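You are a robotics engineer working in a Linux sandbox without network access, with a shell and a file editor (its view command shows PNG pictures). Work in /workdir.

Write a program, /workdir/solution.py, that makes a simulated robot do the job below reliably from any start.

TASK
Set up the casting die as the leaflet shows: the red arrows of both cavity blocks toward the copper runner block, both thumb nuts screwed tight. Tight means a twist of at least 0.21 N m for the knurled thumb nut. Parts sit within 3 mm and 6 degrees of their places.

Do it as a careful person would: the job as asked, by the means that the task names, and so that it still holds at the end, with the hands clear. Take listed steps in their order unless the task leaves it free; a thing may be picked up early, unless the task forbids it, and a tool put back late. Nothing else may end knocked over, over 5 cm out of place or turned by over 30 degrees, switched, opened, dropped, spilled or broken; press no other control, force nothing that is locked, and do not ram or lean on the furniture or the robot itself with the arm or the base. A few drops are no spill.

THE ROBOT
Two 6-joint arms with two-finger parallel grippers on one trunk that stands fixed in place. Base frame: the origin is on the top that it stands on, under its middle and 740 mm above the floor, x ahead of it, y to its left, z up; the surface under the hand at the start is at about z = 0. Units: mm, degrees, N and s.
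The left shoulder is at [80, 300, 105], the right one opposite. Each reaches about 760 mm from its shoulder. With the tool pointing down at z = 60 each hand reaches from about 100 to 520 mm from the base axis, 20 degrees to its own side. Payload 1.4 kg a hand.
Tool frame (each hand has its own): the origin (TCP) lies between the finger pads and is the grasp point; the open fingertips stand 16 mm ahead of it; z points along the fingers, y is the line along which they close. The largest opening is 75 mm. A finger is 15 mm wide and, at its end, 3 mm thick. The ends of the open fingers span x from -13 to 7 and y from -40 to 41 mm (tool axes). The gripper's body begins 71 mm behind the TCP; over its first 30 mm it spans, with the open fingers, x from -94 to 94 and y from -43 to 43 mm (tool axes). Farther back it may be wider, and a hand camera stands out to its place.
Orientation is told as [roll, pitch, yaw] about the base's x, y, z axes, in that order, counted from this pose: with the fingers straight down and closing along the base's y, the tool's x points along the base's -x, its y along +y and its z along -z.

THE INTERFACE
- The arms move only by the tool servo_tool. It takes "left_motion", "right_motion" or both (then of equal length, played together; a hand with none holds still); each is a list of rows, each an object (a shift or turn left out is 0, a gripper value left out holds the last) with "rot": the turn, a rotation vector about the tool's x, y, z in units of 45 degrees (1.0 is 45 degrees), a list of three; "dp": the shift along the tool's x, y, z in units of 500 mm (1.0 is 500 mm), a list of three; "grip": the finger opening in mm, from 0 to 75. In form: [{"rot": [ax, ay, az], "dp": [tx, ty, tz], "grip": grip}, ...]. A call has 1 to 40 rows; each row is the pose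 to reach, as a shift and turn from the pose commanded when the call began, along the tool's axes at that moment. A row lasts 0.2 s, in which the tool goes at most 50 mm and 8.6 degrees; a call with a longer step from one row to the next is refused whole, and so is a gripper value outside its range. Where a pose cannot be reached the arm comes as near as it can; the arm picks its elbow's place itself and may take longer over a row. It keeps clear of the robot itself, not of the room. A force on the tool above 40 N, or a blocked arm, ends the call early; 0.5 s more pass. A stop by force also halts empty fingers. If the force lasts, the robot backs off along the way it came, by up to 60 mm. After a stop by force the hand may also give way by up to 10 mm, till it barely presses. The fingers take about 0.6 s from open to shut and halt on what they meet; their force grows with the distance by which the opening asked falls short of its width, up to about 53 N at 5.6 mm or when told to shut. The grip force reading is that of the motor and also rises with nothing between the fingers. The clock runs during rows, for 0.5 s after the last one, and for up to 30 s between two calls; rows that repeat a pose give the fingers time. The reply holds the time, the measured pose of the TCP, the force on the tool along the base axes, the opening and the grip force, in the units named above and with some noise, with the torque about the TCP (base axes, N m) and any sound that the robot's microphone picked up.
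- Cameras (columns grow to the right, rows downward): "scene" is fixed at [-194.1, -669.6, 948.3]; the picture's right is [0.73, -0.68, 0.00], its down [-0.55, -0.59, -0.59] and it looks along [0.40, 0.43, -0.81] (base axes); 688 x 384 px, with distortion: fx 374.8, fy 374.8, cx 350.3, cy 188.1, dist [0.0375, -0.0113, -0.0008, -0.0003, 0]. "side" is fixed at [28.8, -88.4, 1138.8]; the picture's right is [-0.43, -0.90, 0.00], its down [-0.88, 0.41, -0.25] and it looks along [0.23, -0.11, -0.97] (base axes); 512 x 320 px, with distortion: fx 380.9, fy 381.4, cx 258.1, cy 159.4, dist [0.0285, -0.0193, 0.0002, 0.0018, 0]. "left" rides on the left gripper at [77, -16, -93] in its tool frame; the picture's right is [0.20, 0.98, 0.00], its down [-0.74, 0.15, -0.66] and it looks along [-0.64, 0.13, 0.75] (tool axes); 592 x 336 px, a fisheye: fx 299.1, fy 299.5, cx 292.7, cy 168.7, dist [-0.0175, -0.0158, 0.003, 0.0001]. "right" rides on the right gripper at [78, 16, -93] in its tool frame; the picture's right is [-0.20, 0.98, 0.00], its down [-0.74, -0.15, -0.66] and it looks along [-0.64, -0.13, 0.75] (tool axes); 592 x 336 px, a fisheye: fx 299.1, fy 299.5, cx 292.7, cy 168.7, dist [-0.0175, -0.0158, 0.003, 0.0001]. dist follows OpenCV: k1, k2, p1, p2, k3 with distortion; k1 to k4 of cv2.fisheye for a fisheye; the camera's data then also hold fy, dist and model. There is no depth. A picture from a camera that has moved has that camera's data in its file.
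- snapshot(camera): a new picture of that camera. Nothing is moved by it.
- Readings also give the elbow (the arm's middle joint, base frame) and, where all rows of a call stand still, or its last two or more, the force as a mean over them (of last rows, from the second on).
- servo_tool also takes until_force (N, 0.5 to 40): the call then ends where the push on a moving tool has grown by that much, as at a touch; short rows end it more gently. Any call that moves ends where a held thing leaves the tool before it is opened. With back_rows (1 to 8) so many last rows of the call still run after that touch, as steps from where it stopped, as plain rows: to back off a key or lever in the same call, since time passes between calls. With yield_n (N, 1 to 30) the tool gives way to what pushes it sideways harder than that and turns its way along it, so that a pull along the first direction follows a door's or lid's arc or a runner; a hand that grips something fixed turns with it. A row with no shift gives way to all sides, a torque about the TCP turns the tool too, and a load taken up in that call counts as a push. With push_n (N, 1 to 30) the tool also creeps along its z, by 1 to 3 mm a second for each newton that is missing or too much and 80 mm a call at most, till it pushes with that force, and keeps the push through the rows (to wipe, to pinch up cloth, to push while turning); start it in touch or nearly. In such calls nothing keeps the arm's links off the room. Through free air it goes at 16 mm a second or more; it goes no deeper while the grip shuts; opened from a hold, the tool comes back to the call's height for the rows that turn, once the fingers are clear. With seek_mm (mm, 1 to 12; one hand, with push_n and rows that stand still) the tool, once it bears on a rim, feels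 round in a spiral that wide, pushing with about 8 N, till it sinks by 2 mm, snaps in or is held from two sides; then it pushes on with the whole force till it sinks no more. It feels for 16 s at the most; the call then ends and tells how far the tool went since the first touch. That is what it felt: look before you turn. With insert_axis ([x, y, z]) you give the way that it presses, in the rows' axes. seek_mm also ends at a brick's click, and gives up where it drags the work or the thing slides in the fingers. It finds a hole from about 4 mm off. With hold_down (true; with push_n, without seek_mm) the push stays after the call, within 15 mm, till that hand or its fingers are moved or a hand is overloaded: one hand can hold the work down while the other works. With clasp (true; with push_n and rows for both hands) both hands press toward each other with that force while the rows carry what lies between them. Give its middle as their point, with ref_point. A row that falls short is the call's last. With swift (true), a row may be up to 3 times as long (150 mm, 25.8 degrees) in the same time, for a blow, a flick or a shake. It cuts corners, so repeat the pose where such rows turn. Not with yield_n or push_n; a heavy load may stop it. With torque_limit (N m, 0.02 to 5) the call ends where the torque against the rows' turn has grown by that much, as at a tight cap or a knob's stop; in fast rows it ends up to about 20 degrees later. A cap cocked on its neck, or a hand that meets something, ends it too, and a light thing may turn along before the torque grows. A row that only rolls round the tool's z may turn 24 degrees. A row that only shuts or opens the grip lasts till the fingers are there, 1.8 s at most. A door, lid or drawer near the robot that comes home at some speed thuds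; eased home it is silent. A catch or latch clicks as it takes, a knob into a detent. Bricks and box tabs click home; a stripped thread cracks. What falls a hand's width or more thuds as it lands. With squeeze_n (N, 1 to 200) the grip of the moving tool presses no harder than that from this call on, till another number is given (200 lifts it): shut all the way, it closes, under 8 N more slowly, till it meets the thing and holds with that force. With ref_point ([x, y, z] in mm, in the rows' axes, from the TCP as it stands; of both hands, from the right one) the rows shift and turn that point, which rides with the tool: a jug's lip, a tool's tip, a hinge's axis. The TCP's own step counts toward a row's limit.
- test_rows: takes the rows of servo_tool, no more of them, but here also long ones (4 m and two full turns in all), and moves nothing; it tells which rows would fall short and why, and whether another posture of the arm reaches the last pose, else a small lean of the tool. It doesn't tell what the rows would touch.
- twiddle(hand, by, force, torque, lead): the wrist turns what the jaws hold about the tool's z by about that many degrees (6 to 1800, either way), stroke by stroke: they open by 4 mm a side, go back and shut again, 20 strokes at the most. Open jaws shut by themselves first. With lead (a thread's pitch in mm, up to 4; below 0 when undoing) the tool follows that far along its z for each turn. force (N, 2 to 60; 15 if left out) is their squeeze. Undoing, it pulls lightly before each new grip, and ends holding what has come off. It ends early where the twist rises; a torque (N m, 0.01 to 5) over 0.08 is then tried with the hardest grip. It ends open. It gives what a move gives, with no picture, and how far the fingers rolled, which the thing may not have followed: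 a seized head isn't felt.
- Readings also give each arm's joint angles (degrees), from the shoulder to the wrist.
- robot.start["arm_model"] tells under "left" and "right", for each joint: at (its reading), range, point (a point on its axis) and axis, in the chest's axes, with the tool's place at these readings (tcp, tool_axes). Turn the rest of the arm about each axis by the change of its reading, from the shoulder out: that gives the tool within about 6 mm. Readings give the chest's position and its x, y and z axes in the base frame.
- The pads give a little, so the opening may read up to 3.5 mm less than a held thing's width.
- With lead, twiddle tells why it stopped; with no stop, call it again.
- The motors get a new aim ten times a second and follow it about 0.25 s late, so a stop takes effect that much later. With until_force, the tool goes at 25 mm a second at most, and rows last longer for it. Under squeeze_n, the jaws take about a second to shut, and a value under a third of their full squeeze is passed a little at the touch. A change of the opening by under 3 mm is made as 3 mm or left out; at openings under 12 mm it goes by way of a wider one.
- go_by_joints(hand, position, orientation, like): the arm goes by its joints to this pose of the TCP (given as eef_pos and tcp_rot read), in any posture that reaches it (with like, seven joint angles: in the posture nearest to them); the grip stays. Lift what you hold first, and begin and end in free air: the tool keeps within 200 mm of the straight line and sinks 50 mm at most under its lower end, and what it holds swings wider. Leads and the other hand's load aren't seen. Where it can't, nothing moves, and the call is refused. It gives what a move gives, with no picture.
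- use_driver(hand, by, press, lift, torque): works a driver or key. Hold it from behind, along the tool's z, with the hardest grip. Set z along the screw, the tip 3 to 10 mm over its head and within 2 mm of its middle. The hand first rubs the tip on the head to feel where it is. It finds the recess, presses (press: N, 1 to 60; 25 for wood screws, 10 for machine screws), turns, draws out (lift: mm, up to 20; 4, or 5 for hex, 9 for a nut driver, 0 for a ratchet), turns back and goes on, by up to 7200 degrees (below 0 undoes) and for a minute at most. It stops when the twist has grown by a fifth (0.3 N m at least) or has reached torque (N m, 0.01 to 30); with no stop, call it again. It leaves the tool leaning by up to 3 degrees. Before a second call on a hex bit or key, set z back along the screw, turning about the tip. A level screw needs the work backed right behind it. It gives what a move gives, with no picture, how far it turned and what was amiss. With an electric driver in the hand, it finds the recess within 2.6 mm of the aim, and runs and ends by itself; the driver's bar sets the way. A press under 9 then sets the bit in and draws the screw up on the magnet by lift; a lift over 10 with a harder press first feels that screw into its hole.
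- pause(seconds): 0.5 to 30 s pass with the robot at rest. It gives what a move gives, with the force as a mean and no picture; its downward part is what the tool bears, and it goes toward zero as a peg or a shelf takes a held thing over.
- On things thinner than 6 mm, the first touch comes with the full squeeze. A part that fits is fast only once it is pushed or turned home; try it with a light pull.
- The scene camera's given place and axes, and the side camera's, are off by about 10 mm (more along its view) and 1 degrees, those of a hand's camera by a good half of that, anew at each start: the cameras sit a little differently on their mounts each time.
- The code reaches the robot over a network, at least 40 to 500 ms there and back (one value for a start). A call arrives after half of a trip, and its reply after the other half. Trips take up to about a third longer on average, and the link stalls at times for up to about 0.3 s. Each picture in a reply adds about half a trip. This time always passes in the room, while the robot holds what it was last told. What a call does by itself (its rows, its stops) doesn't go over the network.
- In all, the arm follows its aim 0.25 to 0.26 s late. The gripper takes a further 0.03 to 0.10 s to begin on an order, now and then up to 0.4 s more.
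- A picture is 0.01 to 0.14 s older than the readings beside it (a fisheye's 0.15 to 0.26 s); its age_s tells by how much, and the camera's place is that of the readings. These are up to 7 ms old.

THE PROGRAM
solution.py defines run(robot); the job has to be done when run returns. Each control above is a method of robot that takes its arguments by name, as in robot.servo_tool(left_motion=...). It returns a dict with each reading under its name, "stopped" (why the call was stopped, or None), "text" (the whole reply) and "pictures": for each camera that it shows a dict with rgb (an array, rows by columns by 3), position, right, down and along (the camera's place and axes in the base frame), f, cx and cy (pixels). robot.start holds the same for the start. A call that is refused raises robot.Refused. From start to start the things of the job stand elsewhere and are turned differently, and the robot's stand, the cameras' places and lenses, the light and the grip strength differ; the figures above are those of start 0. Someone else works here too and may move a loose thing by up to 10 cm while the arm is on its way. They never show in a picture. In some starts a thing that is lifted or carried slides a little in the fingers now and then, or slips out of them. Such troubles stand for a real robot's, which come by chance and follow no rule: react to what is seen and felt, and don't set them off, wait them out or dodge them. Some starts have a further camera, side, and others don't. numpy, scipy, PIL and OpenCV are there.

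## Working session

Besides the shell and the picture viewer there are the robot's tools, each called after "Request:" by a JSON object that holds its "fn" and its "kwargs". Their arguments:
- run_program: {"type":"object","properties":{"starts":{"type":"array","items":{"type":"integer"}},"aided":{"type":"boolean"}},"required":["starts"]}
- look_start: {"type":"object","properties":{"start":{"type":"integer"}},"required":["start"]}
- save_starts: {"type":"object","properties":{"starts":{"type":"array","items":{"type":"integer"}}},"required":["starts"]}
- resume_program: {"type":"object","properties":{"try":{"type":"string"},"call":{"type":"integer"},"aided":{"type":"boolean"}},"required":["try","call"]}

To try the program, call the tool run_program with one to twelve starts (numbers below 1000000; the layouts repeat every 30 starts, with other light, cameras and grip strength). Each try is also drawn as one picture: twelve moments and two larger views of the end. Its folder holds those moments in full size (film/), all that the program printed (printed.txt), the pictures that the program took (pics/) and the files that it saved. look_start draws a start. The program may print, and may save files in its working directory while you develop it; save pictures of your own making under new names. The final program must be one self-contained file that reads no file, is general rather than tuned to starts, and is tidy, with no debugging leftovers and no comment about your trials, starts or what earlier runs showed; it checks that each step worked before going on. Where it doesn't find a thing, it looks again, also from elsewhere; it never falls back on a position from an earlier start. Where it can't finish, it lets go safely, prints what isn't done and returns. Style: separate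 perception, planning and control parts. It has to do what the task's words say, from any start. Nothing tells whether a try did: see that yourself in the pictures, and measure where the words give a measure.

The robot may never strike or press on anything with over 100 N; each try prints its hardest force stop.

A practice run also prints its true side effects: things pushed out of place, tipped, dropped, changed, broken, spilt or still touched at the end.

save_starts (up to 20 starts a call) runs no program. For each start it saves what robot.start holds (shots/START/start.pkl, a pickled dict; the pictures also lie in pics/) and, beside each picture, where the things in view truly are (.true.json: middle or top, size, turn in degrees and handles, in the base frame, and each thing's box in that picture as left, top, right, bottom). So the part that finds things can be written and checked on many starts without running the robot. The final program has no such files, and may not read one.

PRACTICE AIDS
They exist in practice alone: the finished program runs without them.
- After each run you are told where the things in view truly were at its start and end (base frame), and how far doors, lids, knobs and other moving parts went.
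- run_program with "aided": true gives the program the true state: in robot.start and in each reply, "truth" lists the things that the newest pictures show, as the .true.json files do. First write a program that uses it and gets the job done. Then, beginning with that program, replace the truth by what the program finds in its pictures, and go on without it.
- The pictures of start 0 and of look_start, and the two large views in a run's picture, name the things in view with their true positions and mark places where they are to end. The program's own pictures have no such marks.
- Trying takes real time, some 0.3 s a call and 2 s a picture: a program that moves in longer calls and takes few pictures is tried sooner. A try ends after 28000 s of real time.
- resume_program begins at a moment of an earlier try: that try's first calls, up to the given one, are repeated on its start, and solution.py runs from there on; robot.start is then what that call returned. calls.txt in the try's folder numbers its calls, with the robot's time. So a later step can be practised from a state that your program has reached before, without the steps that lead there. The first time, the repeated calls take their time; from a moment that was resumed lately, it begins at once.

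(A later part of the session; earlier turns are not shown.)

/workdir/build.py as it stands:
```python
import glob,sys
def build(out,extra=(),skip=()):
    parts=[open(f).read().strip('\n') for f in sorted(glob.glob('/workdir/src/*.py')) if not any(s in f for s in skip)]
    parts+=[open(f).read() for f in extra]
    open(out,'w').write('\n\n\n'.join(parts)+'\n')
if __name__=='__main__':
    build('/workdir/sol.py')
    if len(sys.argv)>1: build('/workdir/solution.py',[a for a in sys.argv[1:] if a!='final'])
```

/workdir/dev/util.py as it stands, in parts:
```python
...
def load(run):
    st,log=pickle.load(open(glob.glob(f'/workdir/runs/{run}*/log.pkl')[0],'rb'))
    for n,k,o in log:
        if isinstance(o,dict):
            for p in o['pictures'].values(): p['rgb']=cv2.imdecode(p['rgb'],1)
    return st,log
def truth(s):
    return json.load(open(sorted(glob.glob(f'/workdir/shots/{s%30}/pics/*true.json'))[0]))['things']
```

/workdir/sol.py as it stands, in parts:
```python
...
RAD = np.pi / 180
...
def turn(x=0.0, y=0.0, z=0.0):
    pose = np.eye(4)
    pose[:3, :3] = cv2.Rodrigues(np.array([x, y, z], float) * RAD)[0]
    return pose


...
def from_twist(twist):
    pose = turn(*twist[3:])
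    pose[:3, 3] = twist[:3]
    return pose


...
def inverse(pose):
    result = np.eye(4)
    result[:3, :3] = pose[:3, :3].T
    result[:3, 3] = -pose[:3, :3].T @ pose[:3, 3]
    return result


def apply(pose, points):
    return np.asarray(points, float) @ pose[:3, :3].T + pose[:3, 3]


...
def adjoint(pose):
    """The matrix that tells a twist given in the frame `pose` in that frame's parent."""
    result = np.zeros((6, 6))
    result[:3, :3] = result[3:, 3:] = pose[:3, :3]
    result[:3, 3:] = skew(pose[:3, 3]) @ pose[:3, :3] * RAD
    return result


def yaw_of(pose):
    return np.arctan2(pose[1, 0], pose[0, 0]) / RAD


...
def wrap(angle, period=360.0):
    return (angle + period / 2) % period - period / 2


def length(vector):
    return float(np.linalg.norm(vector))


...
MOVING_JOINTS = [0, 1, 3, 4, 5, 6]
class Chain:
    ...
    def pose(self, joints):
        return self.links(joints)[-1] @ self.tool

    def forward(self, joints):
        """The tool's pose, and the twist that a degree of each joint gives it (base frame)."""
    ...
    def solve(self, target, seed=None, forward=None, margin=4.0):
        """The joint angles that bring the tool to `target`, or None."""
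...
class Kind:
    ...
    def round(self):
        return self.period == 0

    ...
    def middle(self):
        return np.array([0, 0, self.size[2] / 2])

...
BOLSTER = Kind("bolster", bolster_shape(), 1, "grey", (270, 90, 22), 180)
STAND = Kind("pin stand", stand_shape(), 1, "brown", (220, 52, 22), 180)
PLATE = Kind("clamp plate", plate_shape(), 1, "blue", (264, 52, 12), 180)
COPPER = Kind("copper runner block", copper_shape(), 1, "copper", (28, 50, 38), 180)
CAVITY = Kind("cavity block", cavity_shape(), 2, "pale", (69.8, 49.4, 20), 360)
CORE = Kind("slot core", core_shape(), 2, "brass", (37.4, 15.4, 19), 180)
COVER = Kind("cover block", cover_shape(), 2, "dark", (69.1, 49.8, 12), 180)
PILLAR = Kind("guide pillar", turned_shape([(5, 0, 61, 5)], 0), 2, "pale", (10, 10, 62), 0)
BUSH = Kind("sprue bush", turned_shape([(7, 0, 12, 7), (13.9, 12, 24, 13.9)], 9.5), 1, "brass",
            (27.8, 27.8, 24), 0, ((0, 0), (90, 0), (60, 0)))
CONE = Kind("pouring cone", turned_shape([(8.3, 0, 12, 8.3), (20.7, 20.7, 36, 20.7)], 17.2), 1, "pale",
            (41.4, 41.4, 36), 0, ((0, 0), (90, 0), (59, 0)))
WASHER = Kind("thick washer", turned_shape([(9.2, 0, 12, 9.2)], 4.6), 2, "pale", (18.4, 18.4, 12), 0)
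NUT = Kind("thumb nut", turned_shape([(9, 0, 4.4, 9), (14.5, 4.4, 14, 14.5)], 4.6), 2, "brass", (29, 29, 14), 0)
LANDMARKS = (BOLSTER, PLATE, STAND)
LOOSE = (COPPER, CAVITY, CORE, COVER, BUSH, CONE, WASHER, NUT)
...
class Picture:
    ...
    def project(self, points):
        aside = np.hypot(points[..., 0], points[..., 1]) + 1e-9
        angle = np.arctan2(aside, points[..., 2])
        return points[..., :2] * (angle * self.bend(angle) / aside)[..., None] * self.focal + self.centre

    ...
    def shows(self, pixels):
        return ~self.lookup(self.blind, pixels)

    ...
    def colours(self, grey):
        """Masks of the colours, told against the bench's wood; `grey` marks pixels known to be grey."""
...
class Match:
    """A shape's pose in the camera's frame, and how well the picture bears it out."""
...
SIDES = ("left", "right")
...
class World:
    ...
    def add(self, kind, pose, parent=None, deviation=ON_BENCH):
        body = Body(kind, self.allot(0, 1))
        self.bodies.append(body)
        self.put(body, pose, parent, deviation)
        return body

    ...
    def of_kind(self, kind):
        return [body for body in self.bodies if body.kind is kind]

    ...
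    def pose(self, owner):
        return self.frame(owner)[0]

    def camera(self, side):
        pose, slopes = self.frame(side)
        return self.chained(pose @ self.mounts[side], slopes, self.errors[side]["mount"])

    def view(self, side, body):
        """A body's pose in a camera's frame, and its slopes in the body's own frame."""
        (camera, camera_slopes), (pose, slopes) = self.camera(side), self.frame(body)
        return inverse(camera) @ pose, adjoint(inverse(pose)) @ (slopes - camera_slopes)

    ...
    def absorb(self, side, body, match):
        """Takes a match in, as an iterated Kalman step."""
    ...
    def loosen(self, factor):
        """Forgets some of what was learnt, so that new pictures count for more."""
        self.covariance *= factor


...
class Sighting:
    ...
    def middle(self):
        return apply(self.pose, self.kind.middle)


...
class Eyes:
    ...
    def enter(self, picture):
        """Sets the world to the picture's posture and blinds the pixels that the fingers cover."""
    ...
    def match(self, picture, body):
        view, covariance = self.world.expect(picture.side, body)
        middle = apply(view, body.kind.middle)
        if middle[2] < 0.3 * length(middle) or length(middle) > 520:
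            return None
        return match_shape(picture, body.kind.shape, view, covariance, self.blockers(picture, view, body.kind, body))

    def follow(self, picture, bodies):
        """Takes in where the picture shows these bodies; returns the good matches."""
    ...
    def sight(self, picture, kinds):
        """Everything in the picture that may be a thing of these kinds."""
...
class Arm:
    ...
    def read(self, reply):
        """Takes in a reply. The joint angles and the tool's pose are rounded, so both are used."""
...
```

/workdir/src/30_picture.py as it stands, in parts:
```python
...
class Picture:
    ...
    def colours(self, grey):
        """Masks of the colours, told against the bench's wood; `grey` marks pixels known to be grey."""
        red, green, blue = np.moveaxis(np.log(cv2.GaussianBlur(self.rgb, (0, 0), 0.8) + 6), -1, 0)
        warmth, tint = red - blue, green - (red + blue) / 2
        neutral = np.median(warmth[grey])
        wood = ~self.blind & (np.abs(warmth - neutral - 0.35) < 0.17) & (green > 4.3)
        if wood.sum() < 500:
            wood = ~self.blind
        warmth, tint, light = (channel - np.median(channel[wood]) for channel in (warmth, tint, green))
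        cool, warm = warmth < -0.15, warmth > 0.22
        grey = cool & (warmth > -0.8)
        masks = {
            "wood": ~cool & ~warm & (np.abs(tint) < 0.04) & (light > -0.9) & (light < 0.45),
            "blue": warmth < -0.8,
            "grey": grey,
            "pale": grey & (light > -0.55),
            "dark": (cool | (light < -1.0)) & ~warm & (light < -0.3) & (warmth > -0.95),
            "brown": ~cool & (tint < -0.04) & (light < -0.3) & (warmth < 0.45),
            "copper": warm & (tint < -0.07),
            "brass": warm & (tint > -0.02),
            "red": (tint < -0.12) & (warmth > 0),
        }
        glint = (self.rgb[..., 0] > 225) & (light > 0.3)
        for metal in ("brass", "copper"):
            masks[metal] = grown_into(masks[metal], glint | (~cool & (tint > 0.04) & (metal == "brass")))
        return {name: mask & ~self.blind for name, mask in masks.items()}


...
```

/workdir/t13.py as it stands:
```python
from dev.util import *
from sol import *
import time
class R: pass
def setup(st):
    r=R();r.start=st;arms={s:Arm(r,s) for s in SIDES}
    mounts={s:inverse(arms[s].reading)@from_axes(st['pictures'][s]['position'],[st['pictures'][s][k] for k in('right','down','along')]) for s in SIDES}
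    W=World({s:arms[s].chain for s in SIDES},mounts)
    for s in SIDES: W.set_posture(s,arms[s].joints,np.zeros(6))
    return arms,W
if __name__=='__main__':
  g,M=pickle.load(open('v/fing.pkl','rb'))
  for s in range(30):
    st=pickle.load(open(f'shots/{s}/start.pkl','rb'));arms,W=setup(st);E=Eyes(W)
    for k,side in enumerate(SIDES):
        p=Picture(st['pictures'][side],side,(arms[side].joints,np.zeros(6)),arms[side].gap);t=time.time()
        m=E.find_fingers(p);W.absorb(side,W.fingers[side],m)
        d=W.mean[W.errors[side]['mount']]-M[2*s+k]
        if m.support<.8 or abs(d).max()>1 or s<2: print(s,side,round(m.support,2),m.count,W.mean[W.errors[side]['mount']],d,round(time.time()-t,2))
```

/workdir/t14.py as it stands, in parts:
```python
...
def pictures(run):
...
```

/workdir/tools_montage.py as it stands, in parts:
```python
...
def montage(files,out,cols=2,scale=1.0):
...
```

```bash
cd /workdir; cat > t15.py <<'E'
from t14 import *
NAME={'copper runner block':COPPER,'cavity block':CAVITY,'slot core':CORE,'cover block':COVER,'thick washer':WASHER,'guide pillar':PILLAR,'clamp plate':PLATE,'sprue bush':BUSH,'pouring cone':CONE,'knurled thumb nut':NUT,'die bolster':BOLSTER,'wooden pin stand':STAND}
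def calibrate(W,E,P):
    S=[]
    for p in P:
        E.enter(p);S+=[(s,p) for s in E.sight(p,LANDMARKS) if s.match.support>.55]
    for s,p in sorted(S,key=lambda sp:-sp[0].score):
        E.enter(p)
        b=W.of_kind(s.kind)
        if b and length(W.pose(b[0])[:3,3]-s.pose[:3,3])>70: print('far');continue
        if not b: b=[W.add(s.kind,s.pose)]
        if abs(wrap(yaw_of(s.pose)-yaw_of(W.pose(b[0]))))>90:
            F=turn(z=180);A=adjoint(F);s.match=Match(s.match.view@F,A.T@s.match.information@A,A.T@s.match.pull,0,0,0)
        W.absorb(p.side,b[0],s.match)
    W.loosen(4)
    for p in P: E.enter(p);E.follow(p,W.bodies)
if __name__=='__main__':
  for run in sys.argv[1:]:
    W,E,P=pictures(run);print(run);t=time.time();calibrate(W,E,P);print(time.time()-t)
    for b in W.bodies: print(b.kind.name,W.pose(b)[:3,3],round(yaw_of(W.pose(b)),1))
    T=[(NAME[t['name']],np.array(t['centre'])) for t in truth(int(run.split('start')[1]))]
    S=[]
    for i,p in enumerate(P):
        E.enter(p)
        for s in E.sight(p,LOOSE): s.i=i;S.append(s)
    print(time.time()-t)
    f=lambda s:f"{s.kind.name.split()[-1 if s.kind in(CORE,BUSH,CONE,WASHER,NUT) else 0][:4]}{s.rest[0] or ''}:{s.i}:{s.outline*100:.0f}/{s.match.support*100:.0f}"
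    for k,c in T:
        near=sorted([s for s in S if length(s.middle[:2]-c[:2])<25],key=lambda s:-s.score);S=[s for s in S if not any(s is n for n in near)]
        if k in LOOSE: print(k.name[:8],c[:2],near[0].middle[:2]-c[:2] if near else '',' '.join(f(s) for s in near if s.kind is k)[:70],'| WRONG',' '.join(f(s) for s in near if s.kind is not k)[:50])
    print('FALSE',[(f(s),s.middle[:2].round().tolist()) for s in sorted(S,key=lambda s:-s.score)[:6]])
E
python3 t15.py 009_start0 009_start18 009_start10 009_start23
```

```text
009_start0
2.2995152473449707
clamp plate [ 427.27 -146.      0.02] 93.5
bolster [ 277.65 -161.08   -0.03] 90.5
pin stand [ 205.31 -462.13    0.01] 1.3
17.214401245117188
copper r [453. 148.] [-6.98  2.34] copp:8:57/76 | WRONG bush90:12:68/57 bush90:22:52/59 core:24:60/39 nut:
cavity b [116.  35.] [-11.28  -7.67] cavi:9:80/71 cavi:22:75/72 cavi:8:61/74 cavi:7:61/26 | WRONG cone59:7:69/38 cone59:22:62/37 cone90:7:69/32 cone
slot cor [ 176. -165.] [-7.11 -7.05] core:10:87/76 core:18:87/66 core:20:91/62 core:23:91/58 core:21:82/58  | WRONG bush90:20:57/56 nut:10:66/46 bush90:23:58/49 bush9
cover bl [289.  75.] [-9.02 -2.77] cove:9:91/78 cove:12:89/76 cove:23:84/77 cove:10:84/76 cove:8:75/81 co | WRONG cone59:21:52/26
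thick wa [132. 109.] [-13.26  -6.15] wash:9:85/62 wash:8:62/82 wash:7:63/78 wash:22:67/64 | WRONG 
cavity b [ 335. -363.] [-3.26  0.67] cavi:20:78/65 cavi:14:75/66 cavi:13:74/66 cavi:25:73/61 cavi:18:67/64 | WRONG cone90:18:60/38 cone59:18:57/28 cone:18:58/27 cone
slot cor [ 179. -675.] [-0.81 -1.92] core:19:92/61 core:14:87/64 core:15:87/61 core:16:91/57 core:13:73/57 | WRONG bush60:16:65/53 bush60:15:64/37 nut:14:52/38 bush6
cover bl [ 181. -315.] [-5.86  1.46] cove:17:82/81 cove:13:87/75 cove:18:76/74 cove:21:73/69 cove:14:54/69 | WRONG cavi:13:55/41 cone90:13:52/18 cone59:13:52/18 cone
thick wa [ 227. -579.] [-1.62 -0.03] wash:18:83/66 wash:15:77/68 wash:19:75/70 wash:17:72/70 wash:14:69/72  | WRONG 
sprue bu [ 484. -377.] [-3.57 -0.58] bush:13:89/64 bush:14:88/62 bush:19:89/58 bush:20:86/57 bush60:18:84/5 | WRONG nut:13:68/54 nut:18:64/56 nut:14:72/46 nut:19:73/4
pouring  [ 387. -278.] [-5.62  1.39] cone:21:78/85 cone:11:81/77 cone59:11:79/51 cone:18:59/61 cone59:25:83 | WRONG wash:20:43/30 wash:14:43/29 cavi:25:50/21 cavi:23:
thumb nu [122. -53.] [-8.15 -1.23] nut:22:84/81 nut:9:82/79 nut:8:83/76 nut:20:80/77 nut:21:68/85 nut:7:8 | WRONG bush60:20:91/47 bush:8:78/54 bush:20:86/47 bush:7:
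thumb nu [ 293. -552.] [-3.19  0.39] nut:18:88/75 nut:19:88/71 nut:14:80/74 nut:17:81/67 nut:25:82/65 | WRONG bush:19:91/42 bush60:25:88/43 bush60:18:92/39 bush
FALSE [('wash:9:59/47', [-131.0, 169.0]), ('cone59:5:72/38', [45.0, 398.0]), ('cove:25:54/51', [579.0, -268.0]), ('cavi:20:67/40', [101.0, 62.0]), ('cone90:7:52/51', [22.0, -4.0]), ('wash:20:51/52', [563.0, -517.0])]
009_start18
2.221482515335083
clamp plate [ 402.46 -182.33    0.05] 99.5
pin stand [ 312.73 -654.95   -0.01] 1.0
bolster [ 291.28 -253.28   -0.03] 91.6
18.544850826263428
copper r [297.  79.] [-1.52 12.09] copp:24:57/80 copp:23:55/74 | WRONG core:9:64/52 core:23:68/39 bush90:12:50/51 nut:22:
cavity b [179. 167.] [-7.92  2.7 ] cavi:10:81/73 cavi:7:74/68 cavi:8:60/74 | WRONG cone59:0:57/46 cone59:9:53/37 cone59:7:62/32 cone5
slot cor [376. 168.] [-4.68 11.99] core:23:86/75 core:22:87/71 core:24:86/68 core:8:91/62 core:7:92/60 co | WRONG bush90:11:59/47 bush:25:61/37 bush60:25:65/34 bush
cover bl [398.  87.] [-2.85 12.77] cove:25:88/90 cove:24:89/84 cove:22:87/82 cove:7:84/81 cove:11:86/68 c | WRONG 
thick wa [  79. -179.] [0.2  2.26] wash:23:81/70 wash:13:70/69 wash:20:74/62 wash:9:61/53 | WRONG 
cavity b [ 385. -477.] [13.92 12.59] cavi:19:58/90 cavi:13:66/72 cavi:25:68/67 cavi:20:57/74 | WRONG cone90:25:61/39 cone90:20:56/38 cone:25:61/33 cone
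slot cor [  40. -546.] [13.4  -1.25] core:14:85/78 core:15:92/69 core:17:95/59 core:13:73/74 | WRONG bush60:15:66/63 nut:14:58/43 nut:13:51/48 bush90:1
cover bl [ 400. -759.] [20.01 10.66] cove:18:88/82 | WRONG 
thick wa [ 484. -657.] [19.21  9.82] wash:13:72/73 wash:25:67/69 | WRONG 
sprue bu [ 417. -292.] [10.26 10.39] bush:24:78/78 bush:25:77/76 bush:21:75/76 bush:23:67/78 bush:14:60/81  | WRONG nut:11:75/70 nut:24:77/58 nut:25:75/59 nut:21:76/5
pouring  [ 271. -490.] [13.83  5.15] cone:25:92/84 cone:14:91/82 cone:18:89/83 cone:13:50/81 cone90:14:91/4 | WRONG cavi:18:48/20
thumb nu [449.  14.] [-0.82 10.7 ] nut:24:77/80 nut:7:83/72 nut:11:82/72 nut:25:78/71 nut:20:73/70 nut:22 | WRONG bush:20:81/50 bush60:25:89/45 bush:9:84/48 bush:25
thumb nu [ 382. -590.] [17.83 10.02] nut:19:83/73 nut:17:80/76 nut:16:82/74 nut:25:83/68 nut:18:53/74 nut:1 | WRONG bush60:19:89/43 bush:17:78/49 bush:16:88/42 bush60
FALSE [('cone:17:77/80', [294.0, -479.0]), ('wash:16:75/73', [509.0, -646.0]), ('wash:19:77/71', [507.0, -646.0]), ('cavi:18:67/67', [405.0, -460.0]), ('wash:18:60/69', [506.0, -644.0]), ('cone59:18:90/41', [297.0, -478.0])]
009_start10
2.363816499710083
clamp plate [321.79 -91.5   -0.02] 90.1
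pin stand [ 232.26 -612.16   -0.02] 13.4
bolster [ 179.99 -162.33    0.04] 89.7
17.88200831413269
copper r [296. 239.] [-3.19 -3.45] copp:24:61/72 | WRONG core:24:68/44 nut:24:56/34 bush:24:67/27 bush60:24
cavity b [145.  23.] [-4.35 -9.75] cavi:9:67/74 cavi:7:63/73 cavi:22:57/28 | WRONG cone59:7:54/33 cone:9:57/29 cone90:21:49/32 cone59
slot cor [  1. 225.] [-7.23 -1.17] core:0:83/72 core:22:87/62 core:10:56/57 | WRONG bush60:10:70/42 bush90:10:70/40 bush60:22:67/35 bu
cover bl [349. 131.] [-4.52 -5.58] cove:22:82/86 cove:24:86/82 cove:25:76/87 cove:7:89/74 cove:12:66/77 c | WRONG 
thick wa [215.  11.] [-2.68 -6.2 ] wash:9:79/66 wash:10:66/78 wash:8:69/75 wash:23:69/68 wash:12:65/69 wa | WRONG 
cavity b [ 369. -429.] [-5.46 -3.81] cavi:25:78/63 cavi:18:68/63 cavi:13:65/59 cavi:20:66/47 cavi:19:40/66  | WRONG cone90:20:50/34 cone59:19:57/29 cone90:19:55/27 co
slot cor [ 384. -300.] [-3.09  0.5 ] core:18:85/64 core:11:84/63 core:20:82/61 core:25:84/57 core:21:87/55  | WRONG nut:11:66/39 bush60:20:63/38 bush90:18:69/33 bush6
cover bl [   8. -112.] [-5.9   0.55] cove:23:88/77 cove:22:83/75 cove:9:58/69 cove:13:41/70 cove:7:54/49 | WRONG wash:20:42/45
thick wa [  28. -499.] [-9.09 -2.09] wash:15:76/72 wash:17:84/65 wash:14:63/67 | WRONG 
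sprue bu [ 258. -649.] [-7.46 -1.95] bush:18:81/61 bush:16:83/56 bush:15:79/51 bush:19:76/53 bush:14:65/45  | WRONG nut:15:82/47 nut:19:78/49 nut:16:82/46 nut:18:74/4
pouring  [ 250. -441.] [-6.89 -4.04] cone:14:92/80 cone:25:91/80 cone:13:88/74 cone:18:80/78 cone59:13:91/4 | WRONG cavi:14:49/15
thumb nu [-63. -52.] [-7.3   1.36] nut:23:82/68 nut:22:67/75 | WRONG bush60:23:91/45 bush:23:83/43 bush60:22:75/38 bush
thumb nu [ 310. -522.] [-5.66 -5.26] nut:14:76/69 nut:18:80/62 nut:19:73/64 nut:17:79/57 nut:25:76/56 | WRONG bush60:25:87/40 bush60:17:89/38 bush:17:81/40 bush
FALSE [('nut:14:77/43', [253.0, -676.0]), ('cavi:13:76/40', [66.0, -239.0]), ('cone59:22:64/43', [53.0, 204.0]), ('cone90:20:52/52', [27.0, 2.0]), ('cavi:8:52/52', [130.0, -5.0]), ('cone90:22:55/45', [26.0, 11.0])]
009_start23
2.9632554054260254
clamp plate [359.12  -1.3   -0.02] 79.1
bolster [228.02 -10.06   0.02] 90.8
pin stand [ 333.46 -431.74    0.  ] 176.5
17.716532707214355
copper r [355. 391.] [-18.51 -11.51]  | WRONG bush90:7:43/47 core:7:46/38 bush90:0:62/27 nut:0:5
cavity b [209. 206.] [-9.37 -2.15] cavi:10:80/82 cavi:8:77/79 cavi:7:70/69 cavi:4:46/44 | WRONG copp:0:41/66 cone90:10:46/48 cone59:0:51/32 cone59
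slot cor [-18.  93.] [-9.93 -6.46] core:10:88/67 core:9:77/70 | WRONG bush90:10:61/44 wash:22:63/39 bush60:10:62/34 nut:
cover bl [339. 273.] [-13.34   2.47] cove:24:87/80 cove:7:83/76 cove:12:89/71 cove:8:87/71 cove:5:60/83 cov | WRONG 
thick wa [129. 265.] [-14.05  -1.86] wash:0:78/78 wash:8:71/73 wash:5:60/83 wash:22:59/82 wash:4:56/75 | WRONG 
cavity b [121. -60.] [-7.79  3.55] cavi:22:82/70 cavi:20:73/75 cavi:9:69/69 cavi:21:52/72 cavi:8:62/38 ca | WRONG cone59:22:53/52 copp:22:80/34 cone90:21:64/38 cone
slot cor [ 367. -239.] [-5.74  3.66] core:21:91/69 core:11:87/73 core:20:89/63 core:25:89/61 core:23:89/57  | WRONG bush60:23:65/60 bush60:25:66/48 bush90:24:46/66 nu
cover bl [ -34. -363.] [-4.48 -4.28] cove:15:88/84 cove:17:55/79 | WRONG cavi:17:41/69 cone90:17:47/35 cone59:17:46/31 cone
thick wa [ 524. -247.] [2.63 4.69] wash:25:67/72 wash:21:63/75 wash:24:67/66 wash:23:62/67 | WRONG 
sprue bu [ 146. -224.] [-4.02  2.55] bush:18:91/76 bush:20:88/76 bush:13:89/72 bush60:20:84/65 bush:9:73/75 | WRONG nut:20:81/57 nut:13:80/56 nut:18:74/60 nut:23:76/5
pouring  [ 345. -332.] [-2.52  2.  ] cone:14:94/86 cone:13:94/86 cone:20:93/85 cone:25:89/83 cone:21:75/83  | WRONG cavi:20:45/16 cavi:14:45/15 cavi:13:46/14
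thumb nu [157.  73.] [-7.09 -3.2 ] nut:9:85/79 nut:7:82/77 nut:8:82/76 nut:21:80/72 nut:22:69/79 nut:20:7 | WRONG bush60:21:87/56 bush60:7:89/49 bush60:20:87/47 bus
thumb nu [  90. -143.] [-6.05 -1.62] nut:20:88/85 nut:23:83/83 nut:22:86/79 nut:13:83/79 nut:9:84/75 | WRONG bush:22:90/54 bush:20:87/55 bush:23:91/50 bush:13:
FALSE [('cone59:5:71/50', [47.0, 390.0]), ('wash:18:68/47', [83.0, -225.0]), ('cavi:0:61/51', [498.0, 612.0]), ('cavi:13:75/41', [68.0, -240.0]), ('cavi:21:69/40', [66.0, -365.0]), ('cove:22:68/40', [55.0, 230.0])]
```

```bash
cd /workdir; cat > t16.py <<'E'
from t15 import *
rows=[];crops=[]
for run in sys.argv[1:]:
    W,E,P=pictures(run);calibrate(W,E,P)
    T=truth(int(run.split('start')[1]));c=[t for t in T if 'copper' in t['name']][0]
    for p in P:
        E.enter(p);cam=W.camera(p.side)[0];v=apply(inverse(cam),c['centre']);u=p.project(v)
        if v[2]>0 and length(v)<450 and p.shows(u) and 30<u[0]<560 and 30<u[1]<300:
            x,y=u.astype(int);col=p.colours(p.grey);sl=np.s_[y-30:y+30,x-30:x+30]
            r,g,b=np.moveaxis(np.log(cv2.GaussianBlur(p.rgb,(0,0),.8)+6),-1,0);a=r-b;t=g-(r+b)/2;w=col['wood']
            a,t,g=[k-np.median(k[w]) for k in(a,t,g)]
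            m=a[sl]>.3
            if m.sum()>20 and len(crops)<48 and len(crops)%12<12:
              if len(rows)%3==0: print(np.percentile(a[sl][m],[10,50,90]),np.percentile(t[sl][m],[10,50,90]),np.percentile(g[sl][m],[10,50,90]))
              rows.append(1)
              crops+=[p.rgb[sl][...,::-1].astype(np.uint8),np.dstack([col['wood'],col['brass'],col['copper']])[sl].astype(np.uint8)*255]
montage(crops,'v/f.png',12,2.5)
E
python3 t16.py 009_start0 009_start18 009_start10 009_start23 009_start12
```

```text
[0.5  0.8  1.26] [-0.09 -0.04  0.02] [-1.09 -0.81 -0.54]
[0.57 0.75 1.08] [-0.08 -0.06 -0.03] [-0.84 -0.48 -0.41]
[0.52 0.86 1.27] [-0.09 -0.05  0.03] [-1.09 -0.85 -0.58]
[0.64 0.78 1.17] [-0.07 -0.06  0.  ] [-1.07 -0.81 -0.55]
[0.56 0.78 1.04] [-0.06 -0.05 -0.03] [-0.99 -0.58 -0.54]
[0.5  0.71 1.15] [-0.07 -0.06 -0.  ] [-1.06 -0.31 -0.2 ]
[0.66 0.73 1.13] [-0.08 -0.06 -0.01] [-0.88 -0.34 -0.29]
[0.47 0.72 0.75] [-0.08 -0.07 -0.06] [-0.77 -0.41 -0.27]
```

View /workdir/v/f.png

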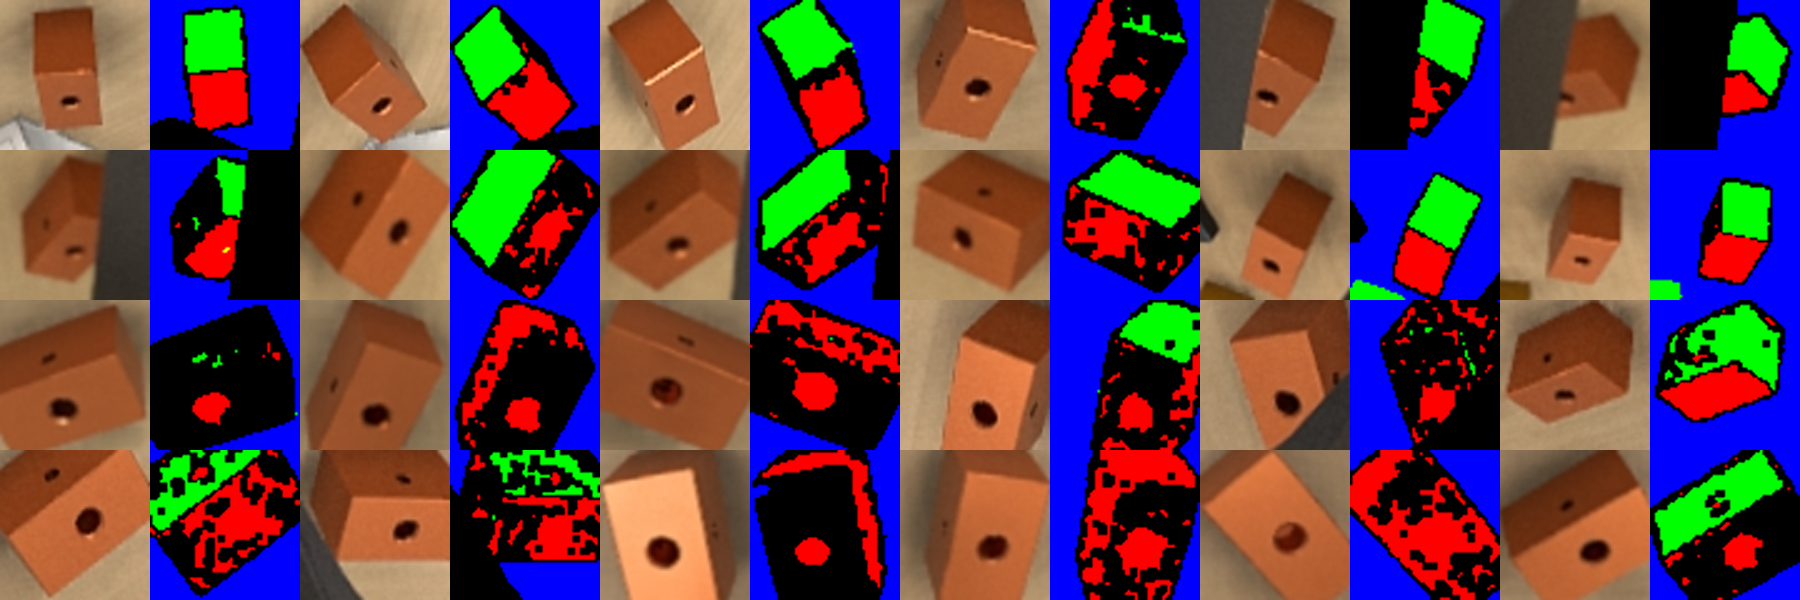

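```bash
cd /workdir; python3 - <<'E'
s=open('src/30_picture.py').read()
s=s.replace('"copper": warm & (tint < -0.07),','"copper": warm & (tint < 0.1 * warmth),').replace('"brass": warm & (tint > -0.02),','"brass": warm & (tint > 0.1 * warmth),')
open('src/30_picture.py','w').write(s)
E
python3 build.py; cat > t17.py <<'E'
from t13 import *
for run in ('009_start0','009_start18','009_start10'):
    st,log=load(run);arms,W=setup(st);D={s:[] for s in SIDES}
    for n,k,o in log:
        if n=='go_by_joints':
            a=arms[k['hand']];a.read(o);a.aim=np.array(k['like'])[MOVING_JOINTS]
        elif n=='servo_tool':
            a=arms['left' if 'left_motion' in k else 'right'];r=k[a.side+'_motion'][-1];a.read(o)
            a.aim=a.chain.solve(a.chain.pose(a.aim)@from_twist(np.r_[np.array(r['dp'])*500,np.array(r['rot'])*45]),a.joints,margin=-9)
            T,tw=a.chain.forward(a.joints);v=tw[:3]/RAD+np.cross(tw[3:].T,T[:3,3]).T
            tau=v.T@a.force/1000+tw[3:].T@np.array(o[a.side+'_ft_torque'])
            D[a.side].append(np.r_[(a.aim-a.joints)*RAD,tau])
    for s in SIDES:
        d=np.array(D[s]);f=[np.polyfit(d[:,j],d[:,6+j],1) for j in range(6)]
        print(run,s,'K',np.array([-x[0] for x in f]),'c',np.array([x[1] for x in f]),'res',np.array([np.std(np.polyval(x,d[:,j])-d[:,6+j]) for j,x in enumerate(f)]),'lag',np.abs(d[:,:6]).max(0)/RAD)
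C=arms['left'].chain
for q in([0,-5,85,80,90,0],[0,0,80,80,90,0],[0,-10,95,75,90,0]): T=C.pose(np.array(q,float));print(q,T[:3,3]-C.foot,T[:3,2])
E
python3 t17.py
```

```text
009_start0 left K [ 17.48 -24.54  71.87  69.8   -1.79  -1.68] c [-0.04  0.16 -0.38  0.03  0.01 -0.01] res [0.23 0.22 0.56 0.65 0.16 0.07] lag [0.65 1.18 1.75 0.81 0.82 1.34]
009_start0 right K [ 21.11 -14.33  78.38 102.94   6.78  -0.96] c [ 0.04  0.08 -0.08 -0.16  0.   -0.04] res [0.09 0.12 0.39 0.48 0.11 0.06] lag [0.49 1.12 1.41 0.8  0.81 1.35]
009_start18 left K [ 15.64 -19.92  75.5   78.58   0.78  -2.04] c [ 0.03  0.11  0.05 -0.04 -0.02 -0.02] res [0.17 0.18 0.52 0.59 0.12 0.08] lag [0.61 1.54 1.55 0.81 0.8  1.32]
009_start18 right K [ 12.86 -23.59  59.76  76.92  -0.68  -0.31] c [ 0.02  0.07  0.01 -0.09  0.01 -0.03] res [0.19 0.19 0.65 0.4  0.12 0.07] lag [0.56 1.3  1.81 1.06 0.8  1.24]
009_start10 left K [ 25.3  -29.8   98.59 107.73  -8.4   -1.74] c [ 0.04  0.11 -0.27  0.   -0.03 -0.01] res [0.14 0.18 0.53 0.32 0.15 0.08] lag [0.62 0.98 1.03 0.63 0.79 1.5 ]
009_start10 right K [ 18.24 -24.88  78.08  84.48  -1.18  -0.73] c [ 0.03  0.12 -0.2  -0.07 -0.02 -0.04] res [0.14 0.2  0.42 0.43 0.14 0.08] lag [0.67 1.13 1.44 0.68 0.58 1.21]
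[0, -5, 85, 80, 90, 0] [268.65   0.05 228.58] [ 0.34 -0.   -0.94]
[0, 0, 80, 80, 90, 0] [291.66   0.06 229.58] [ 0.34 -0.   -0.94]
[0, -10, 95, 75, 90, 0] [253.8    0.05 205.07] [ 0.34 -0.   -0.94]
```

```bash
cd /workdir; cat > t17.py <<'E'
from t13 import *
D={s:[] for s in SIDES}
for run in ('009_start0','009_start18','009_start10','009_start23','009_start12'):
    st,log=load(run);arms,W=setup(st)
    for n,k,o in log:
        if n=='go_by_joints':
            a=arms[k['hand']];a.read(o);a.aim=np.array(k['like'])[MOVING_JOINTS]
        elif n=='servo_tool':
            a=arms['left' if 'left_motion' in k else 'right'];r=k[a.side+'_motion'][-1];a.read(o)
            a.aim=a.chain.solve(a.chain.pose(a.aim)@from_twist(np.r_[np.array(r['dp'])*500,np.array(r['rot'])*45]),a.joints,margin=-9)
            T,tw=a.chain.forward(a.joints);v=tw[:3]/RAD+np.cross(tw[3:].T,T[:3,3]).T
            J=np.vstack([v/1000,tw[3:]])
            D[a.side].append(((a.aim-a.joints)*RAD,J,np.r_[a.force,o[a.side+'_ft_torque']]))
for s in SIDES:
    X=np.array([d[0] for d in D[s]]);Y=np.array([d[1].T@d[2] for d in D[s]])
    B=np.linalg.lstsq(X,Y,rcond=None)[0];print(-B.T,(X@B-Y).std(0),Y.std(0))
    A=np.concatenate([-np.linalg.inv(d[1].T)*d[0] for d in D[s]]);y=np.concatenate([d[2] for d in D[s]])
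    for sel in (np.arange(len(y))%6<3,np.arange(len(y))%6>=3):
        k=np.linalg.lstsq(A[sel],y[sel],rcond=None)[0];print(k,(A@k-y)[sel].std(),y[sel].std())
for d in D['left'][:8]: print(d[0]/RAD,d[2],d[1].T@d[2])
E
python3 t17.py
```

```text
[[ 17.51   0.28  -1.74   2.46   3.52   1.25]
 [ -2.66   9.34  23.12  22.04  -0.13   0.48]
 [ -2.1   -3.71  54.39  69.41 -12.73   2.56]
 [ -4.32 -11.12  30.58  42.47  -9.05  -0.43]
 [-12.43  -3.28  -0.37  -7.52   0.52   2.81]
 [  0.28   0.34  -0.33   3.46   0.83  -1.31]] [0.17 0.19 0.41 0.26 0.1  0.07] [0.21 0.37 1.23 0.83 0.14 0.07]
[ 18.1   39.58  18.42 -21.28  99.61  -1.01] 1.1275003260129761 2.385967860300194
[-0.3  -0.52 -0.55  1.81  3.73  1.74] 0.029153224581588227 0.03983013820333859
[[ 16.29   8.64   8.49  -1.98   1.96   2.06]
 [ -5.48   4.59  15.06  19.84   1.95   0.18]
 [-11.47 -26.29  25.38  59.5    2.42  -1.63]
 [ -7.73 -28.96   9.18  36.49   1.74  -2.63]
 [-12.69  -1.31  -0.81  -1.3    1.48   1.57]
 [  3.23  -5.92  -5.38   0.99   0.38  -0.79]] [0.16 0.15 0.37 0.28 0.11 0.07] [0.22 0.33 1.2  0.84 0.14 0.07]
[ 18.56  50.76  10.64 -27.5   -9.74   1.04] 0.9475261155583747 2.3479890078431755
[-0.47 -0.85 -0.26  1.98  3.68  1.36] 0.029695703894379435 0.03994111311677233
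[-0.03 -0.5   0.95 -0.46  0.43  1.34] [ 2.5  -0.2   1.8  -0.05  0.02  0.02] [ 0.02 -0.18 -0.93 -0.55 -0.25  0.12]
[-0.23  0.46 -0.61 -0.81  0.18 -1.03] [-2.9  -3.1  -1.9  -0.03  0.03  0.02] [ 0.43  0.21  1.32  0.92 -0.22 -0.07]
[-0.36 -0.7   0.23 -0.07 -0.46  0.35] [ 0.1   3.7   2.   -0.01  0.06 -0.02] [-0.15 -0.2  -1.25 -0.81  0.04  0.1 ]
[ 0.17  0.78 -0.71 -0.76 -0.09 -0.76] [-3.1  -3.6  -3.2  -0.01  0.04  0.07] [-0.36  0.6   1.67  1.22  0.2   0.02]
[ 0.06 -1.18  0.88  0.34 -0.41 -0.75] [1.3  4.2  1.9  0.05 0.02 0.07] [ 0.32 -0.39 -1.52 -1.1   0.   -0.12]
[-0.14 -0.37 -0.74  0.46 -0.27 -0.55] [ 0.4   0.7  -2.2   0.   -0.05  0.  ] [-0.    0.58  0.35 -0.21 -0.11 -0.03]
[ 0.24  1.12 -1.63 -0.2   0.27  1.  ] [-4.6  -1.8  -4.   -0.02  0.   -0.03] [-0.35  0.82  1.9   1.25  0.17 -0.07]
[ 0.33 -0.42  0.37  0.38  0.77 -0.68] [ 3.2   0.    1.7   0.   -0.03  0.05] [-0.06 -0.21 -1.11 -0.74  0.14 -0.07]
```

```bash
cd /workdir; cat >> t17.py <<'E'
print('-----')
for s in SIDES:
  for lam in (1e9,10,3,1,.3):
    A=[]
    for d in D[s]:
        J=d[1];M=np.linalg.solve(J@J.T+np.diag([0,0,0,lam,lam,lam]),J)
        A.append(np.c_[-M*d[0],M[:,1:4]])
    A=np.concatenate(A);y=np.concatenate([d[2] for d in D[s]]);sel=np.arange(len(y))%6<3
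    k=np.linalg.lstsq(A[sel],y[sel],rcond=None)[0];print(lam,k,(A@k-y)[sel].std(),y[sel].std(),(A@k-y)[~sel].std(),y[~sel].std())
E
python3 t17.py | sed -n '/-----/,$p'
```

```text
-----
1000000000.0 [ 28.37   9.54  91.82  48.77  -4.7  -28.39   0.35  -0.38   0.26] 1.302175684220951 2.385967860300194 0.03983013839660139 0.03983013820333859
10 [ 27.91  13.48  87.67  44.25  -5.08 -14.42   0.52  -0.43   0.41] 1.314397623959403 2.385967860300194 0.06451432177215179 0.03983013820333859
3 [27.22 21.24 78.95 30.96 -5.57 -5.37  0.8  -0.37  0.69] 1.3246917472514506 2.385967860300194 0.15762974907476512 0.03983013820333859
1 [25.29 37.27 60.73 -0.61 -5.97 -1.88  1.19  0.07  1.13] 1.2915992470627262 2.385967860300194 0.4235919516912454 0.03983013820333859
0.3 [ 21.41  48.08  35.63 -25.93  -7.12  -0.87   1.44   0.85   1.44] 1.1690622850867325 2.385967860300194 0.7732950005417754 0.03983013820333859
1000000000.0 [26.13  5.4  90.26 62.39 -4.93 15.52  0.03 -0.16 -0.07] 1.1355296346632013 2.3479890078431755 0.03994111306695851 0.03994111311677233
10 [26.2   7.1  87.15 58.64 -4.91 12.09  0.13 -0.22  0.02] 1.1491254905927277 2.3479890078431755 0.04613426691155482 0.03994111311677233
3 [26.42 12.59 80.94 47.95 -5.07  6.16  0.33 -0.25  0.22] 1.1740295692299614 2.3479890078431755 0.09574003364859188 0.03994111311677233
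1 [25.61 31.05 64.92 15.58 -5.16  2.31  0.75 -0.02  0.68] 1.1896171872694994 2.3479890078431755 0.2885777597637273 0.03994111311677233
0.3 [ 22.46  54.3   32.72 -26.7   -6.24   1.23   1.35   0.76   1.33] 1.082297242316548 2.3479890078431755 0.7005722654948912 0.03994111311677233
```

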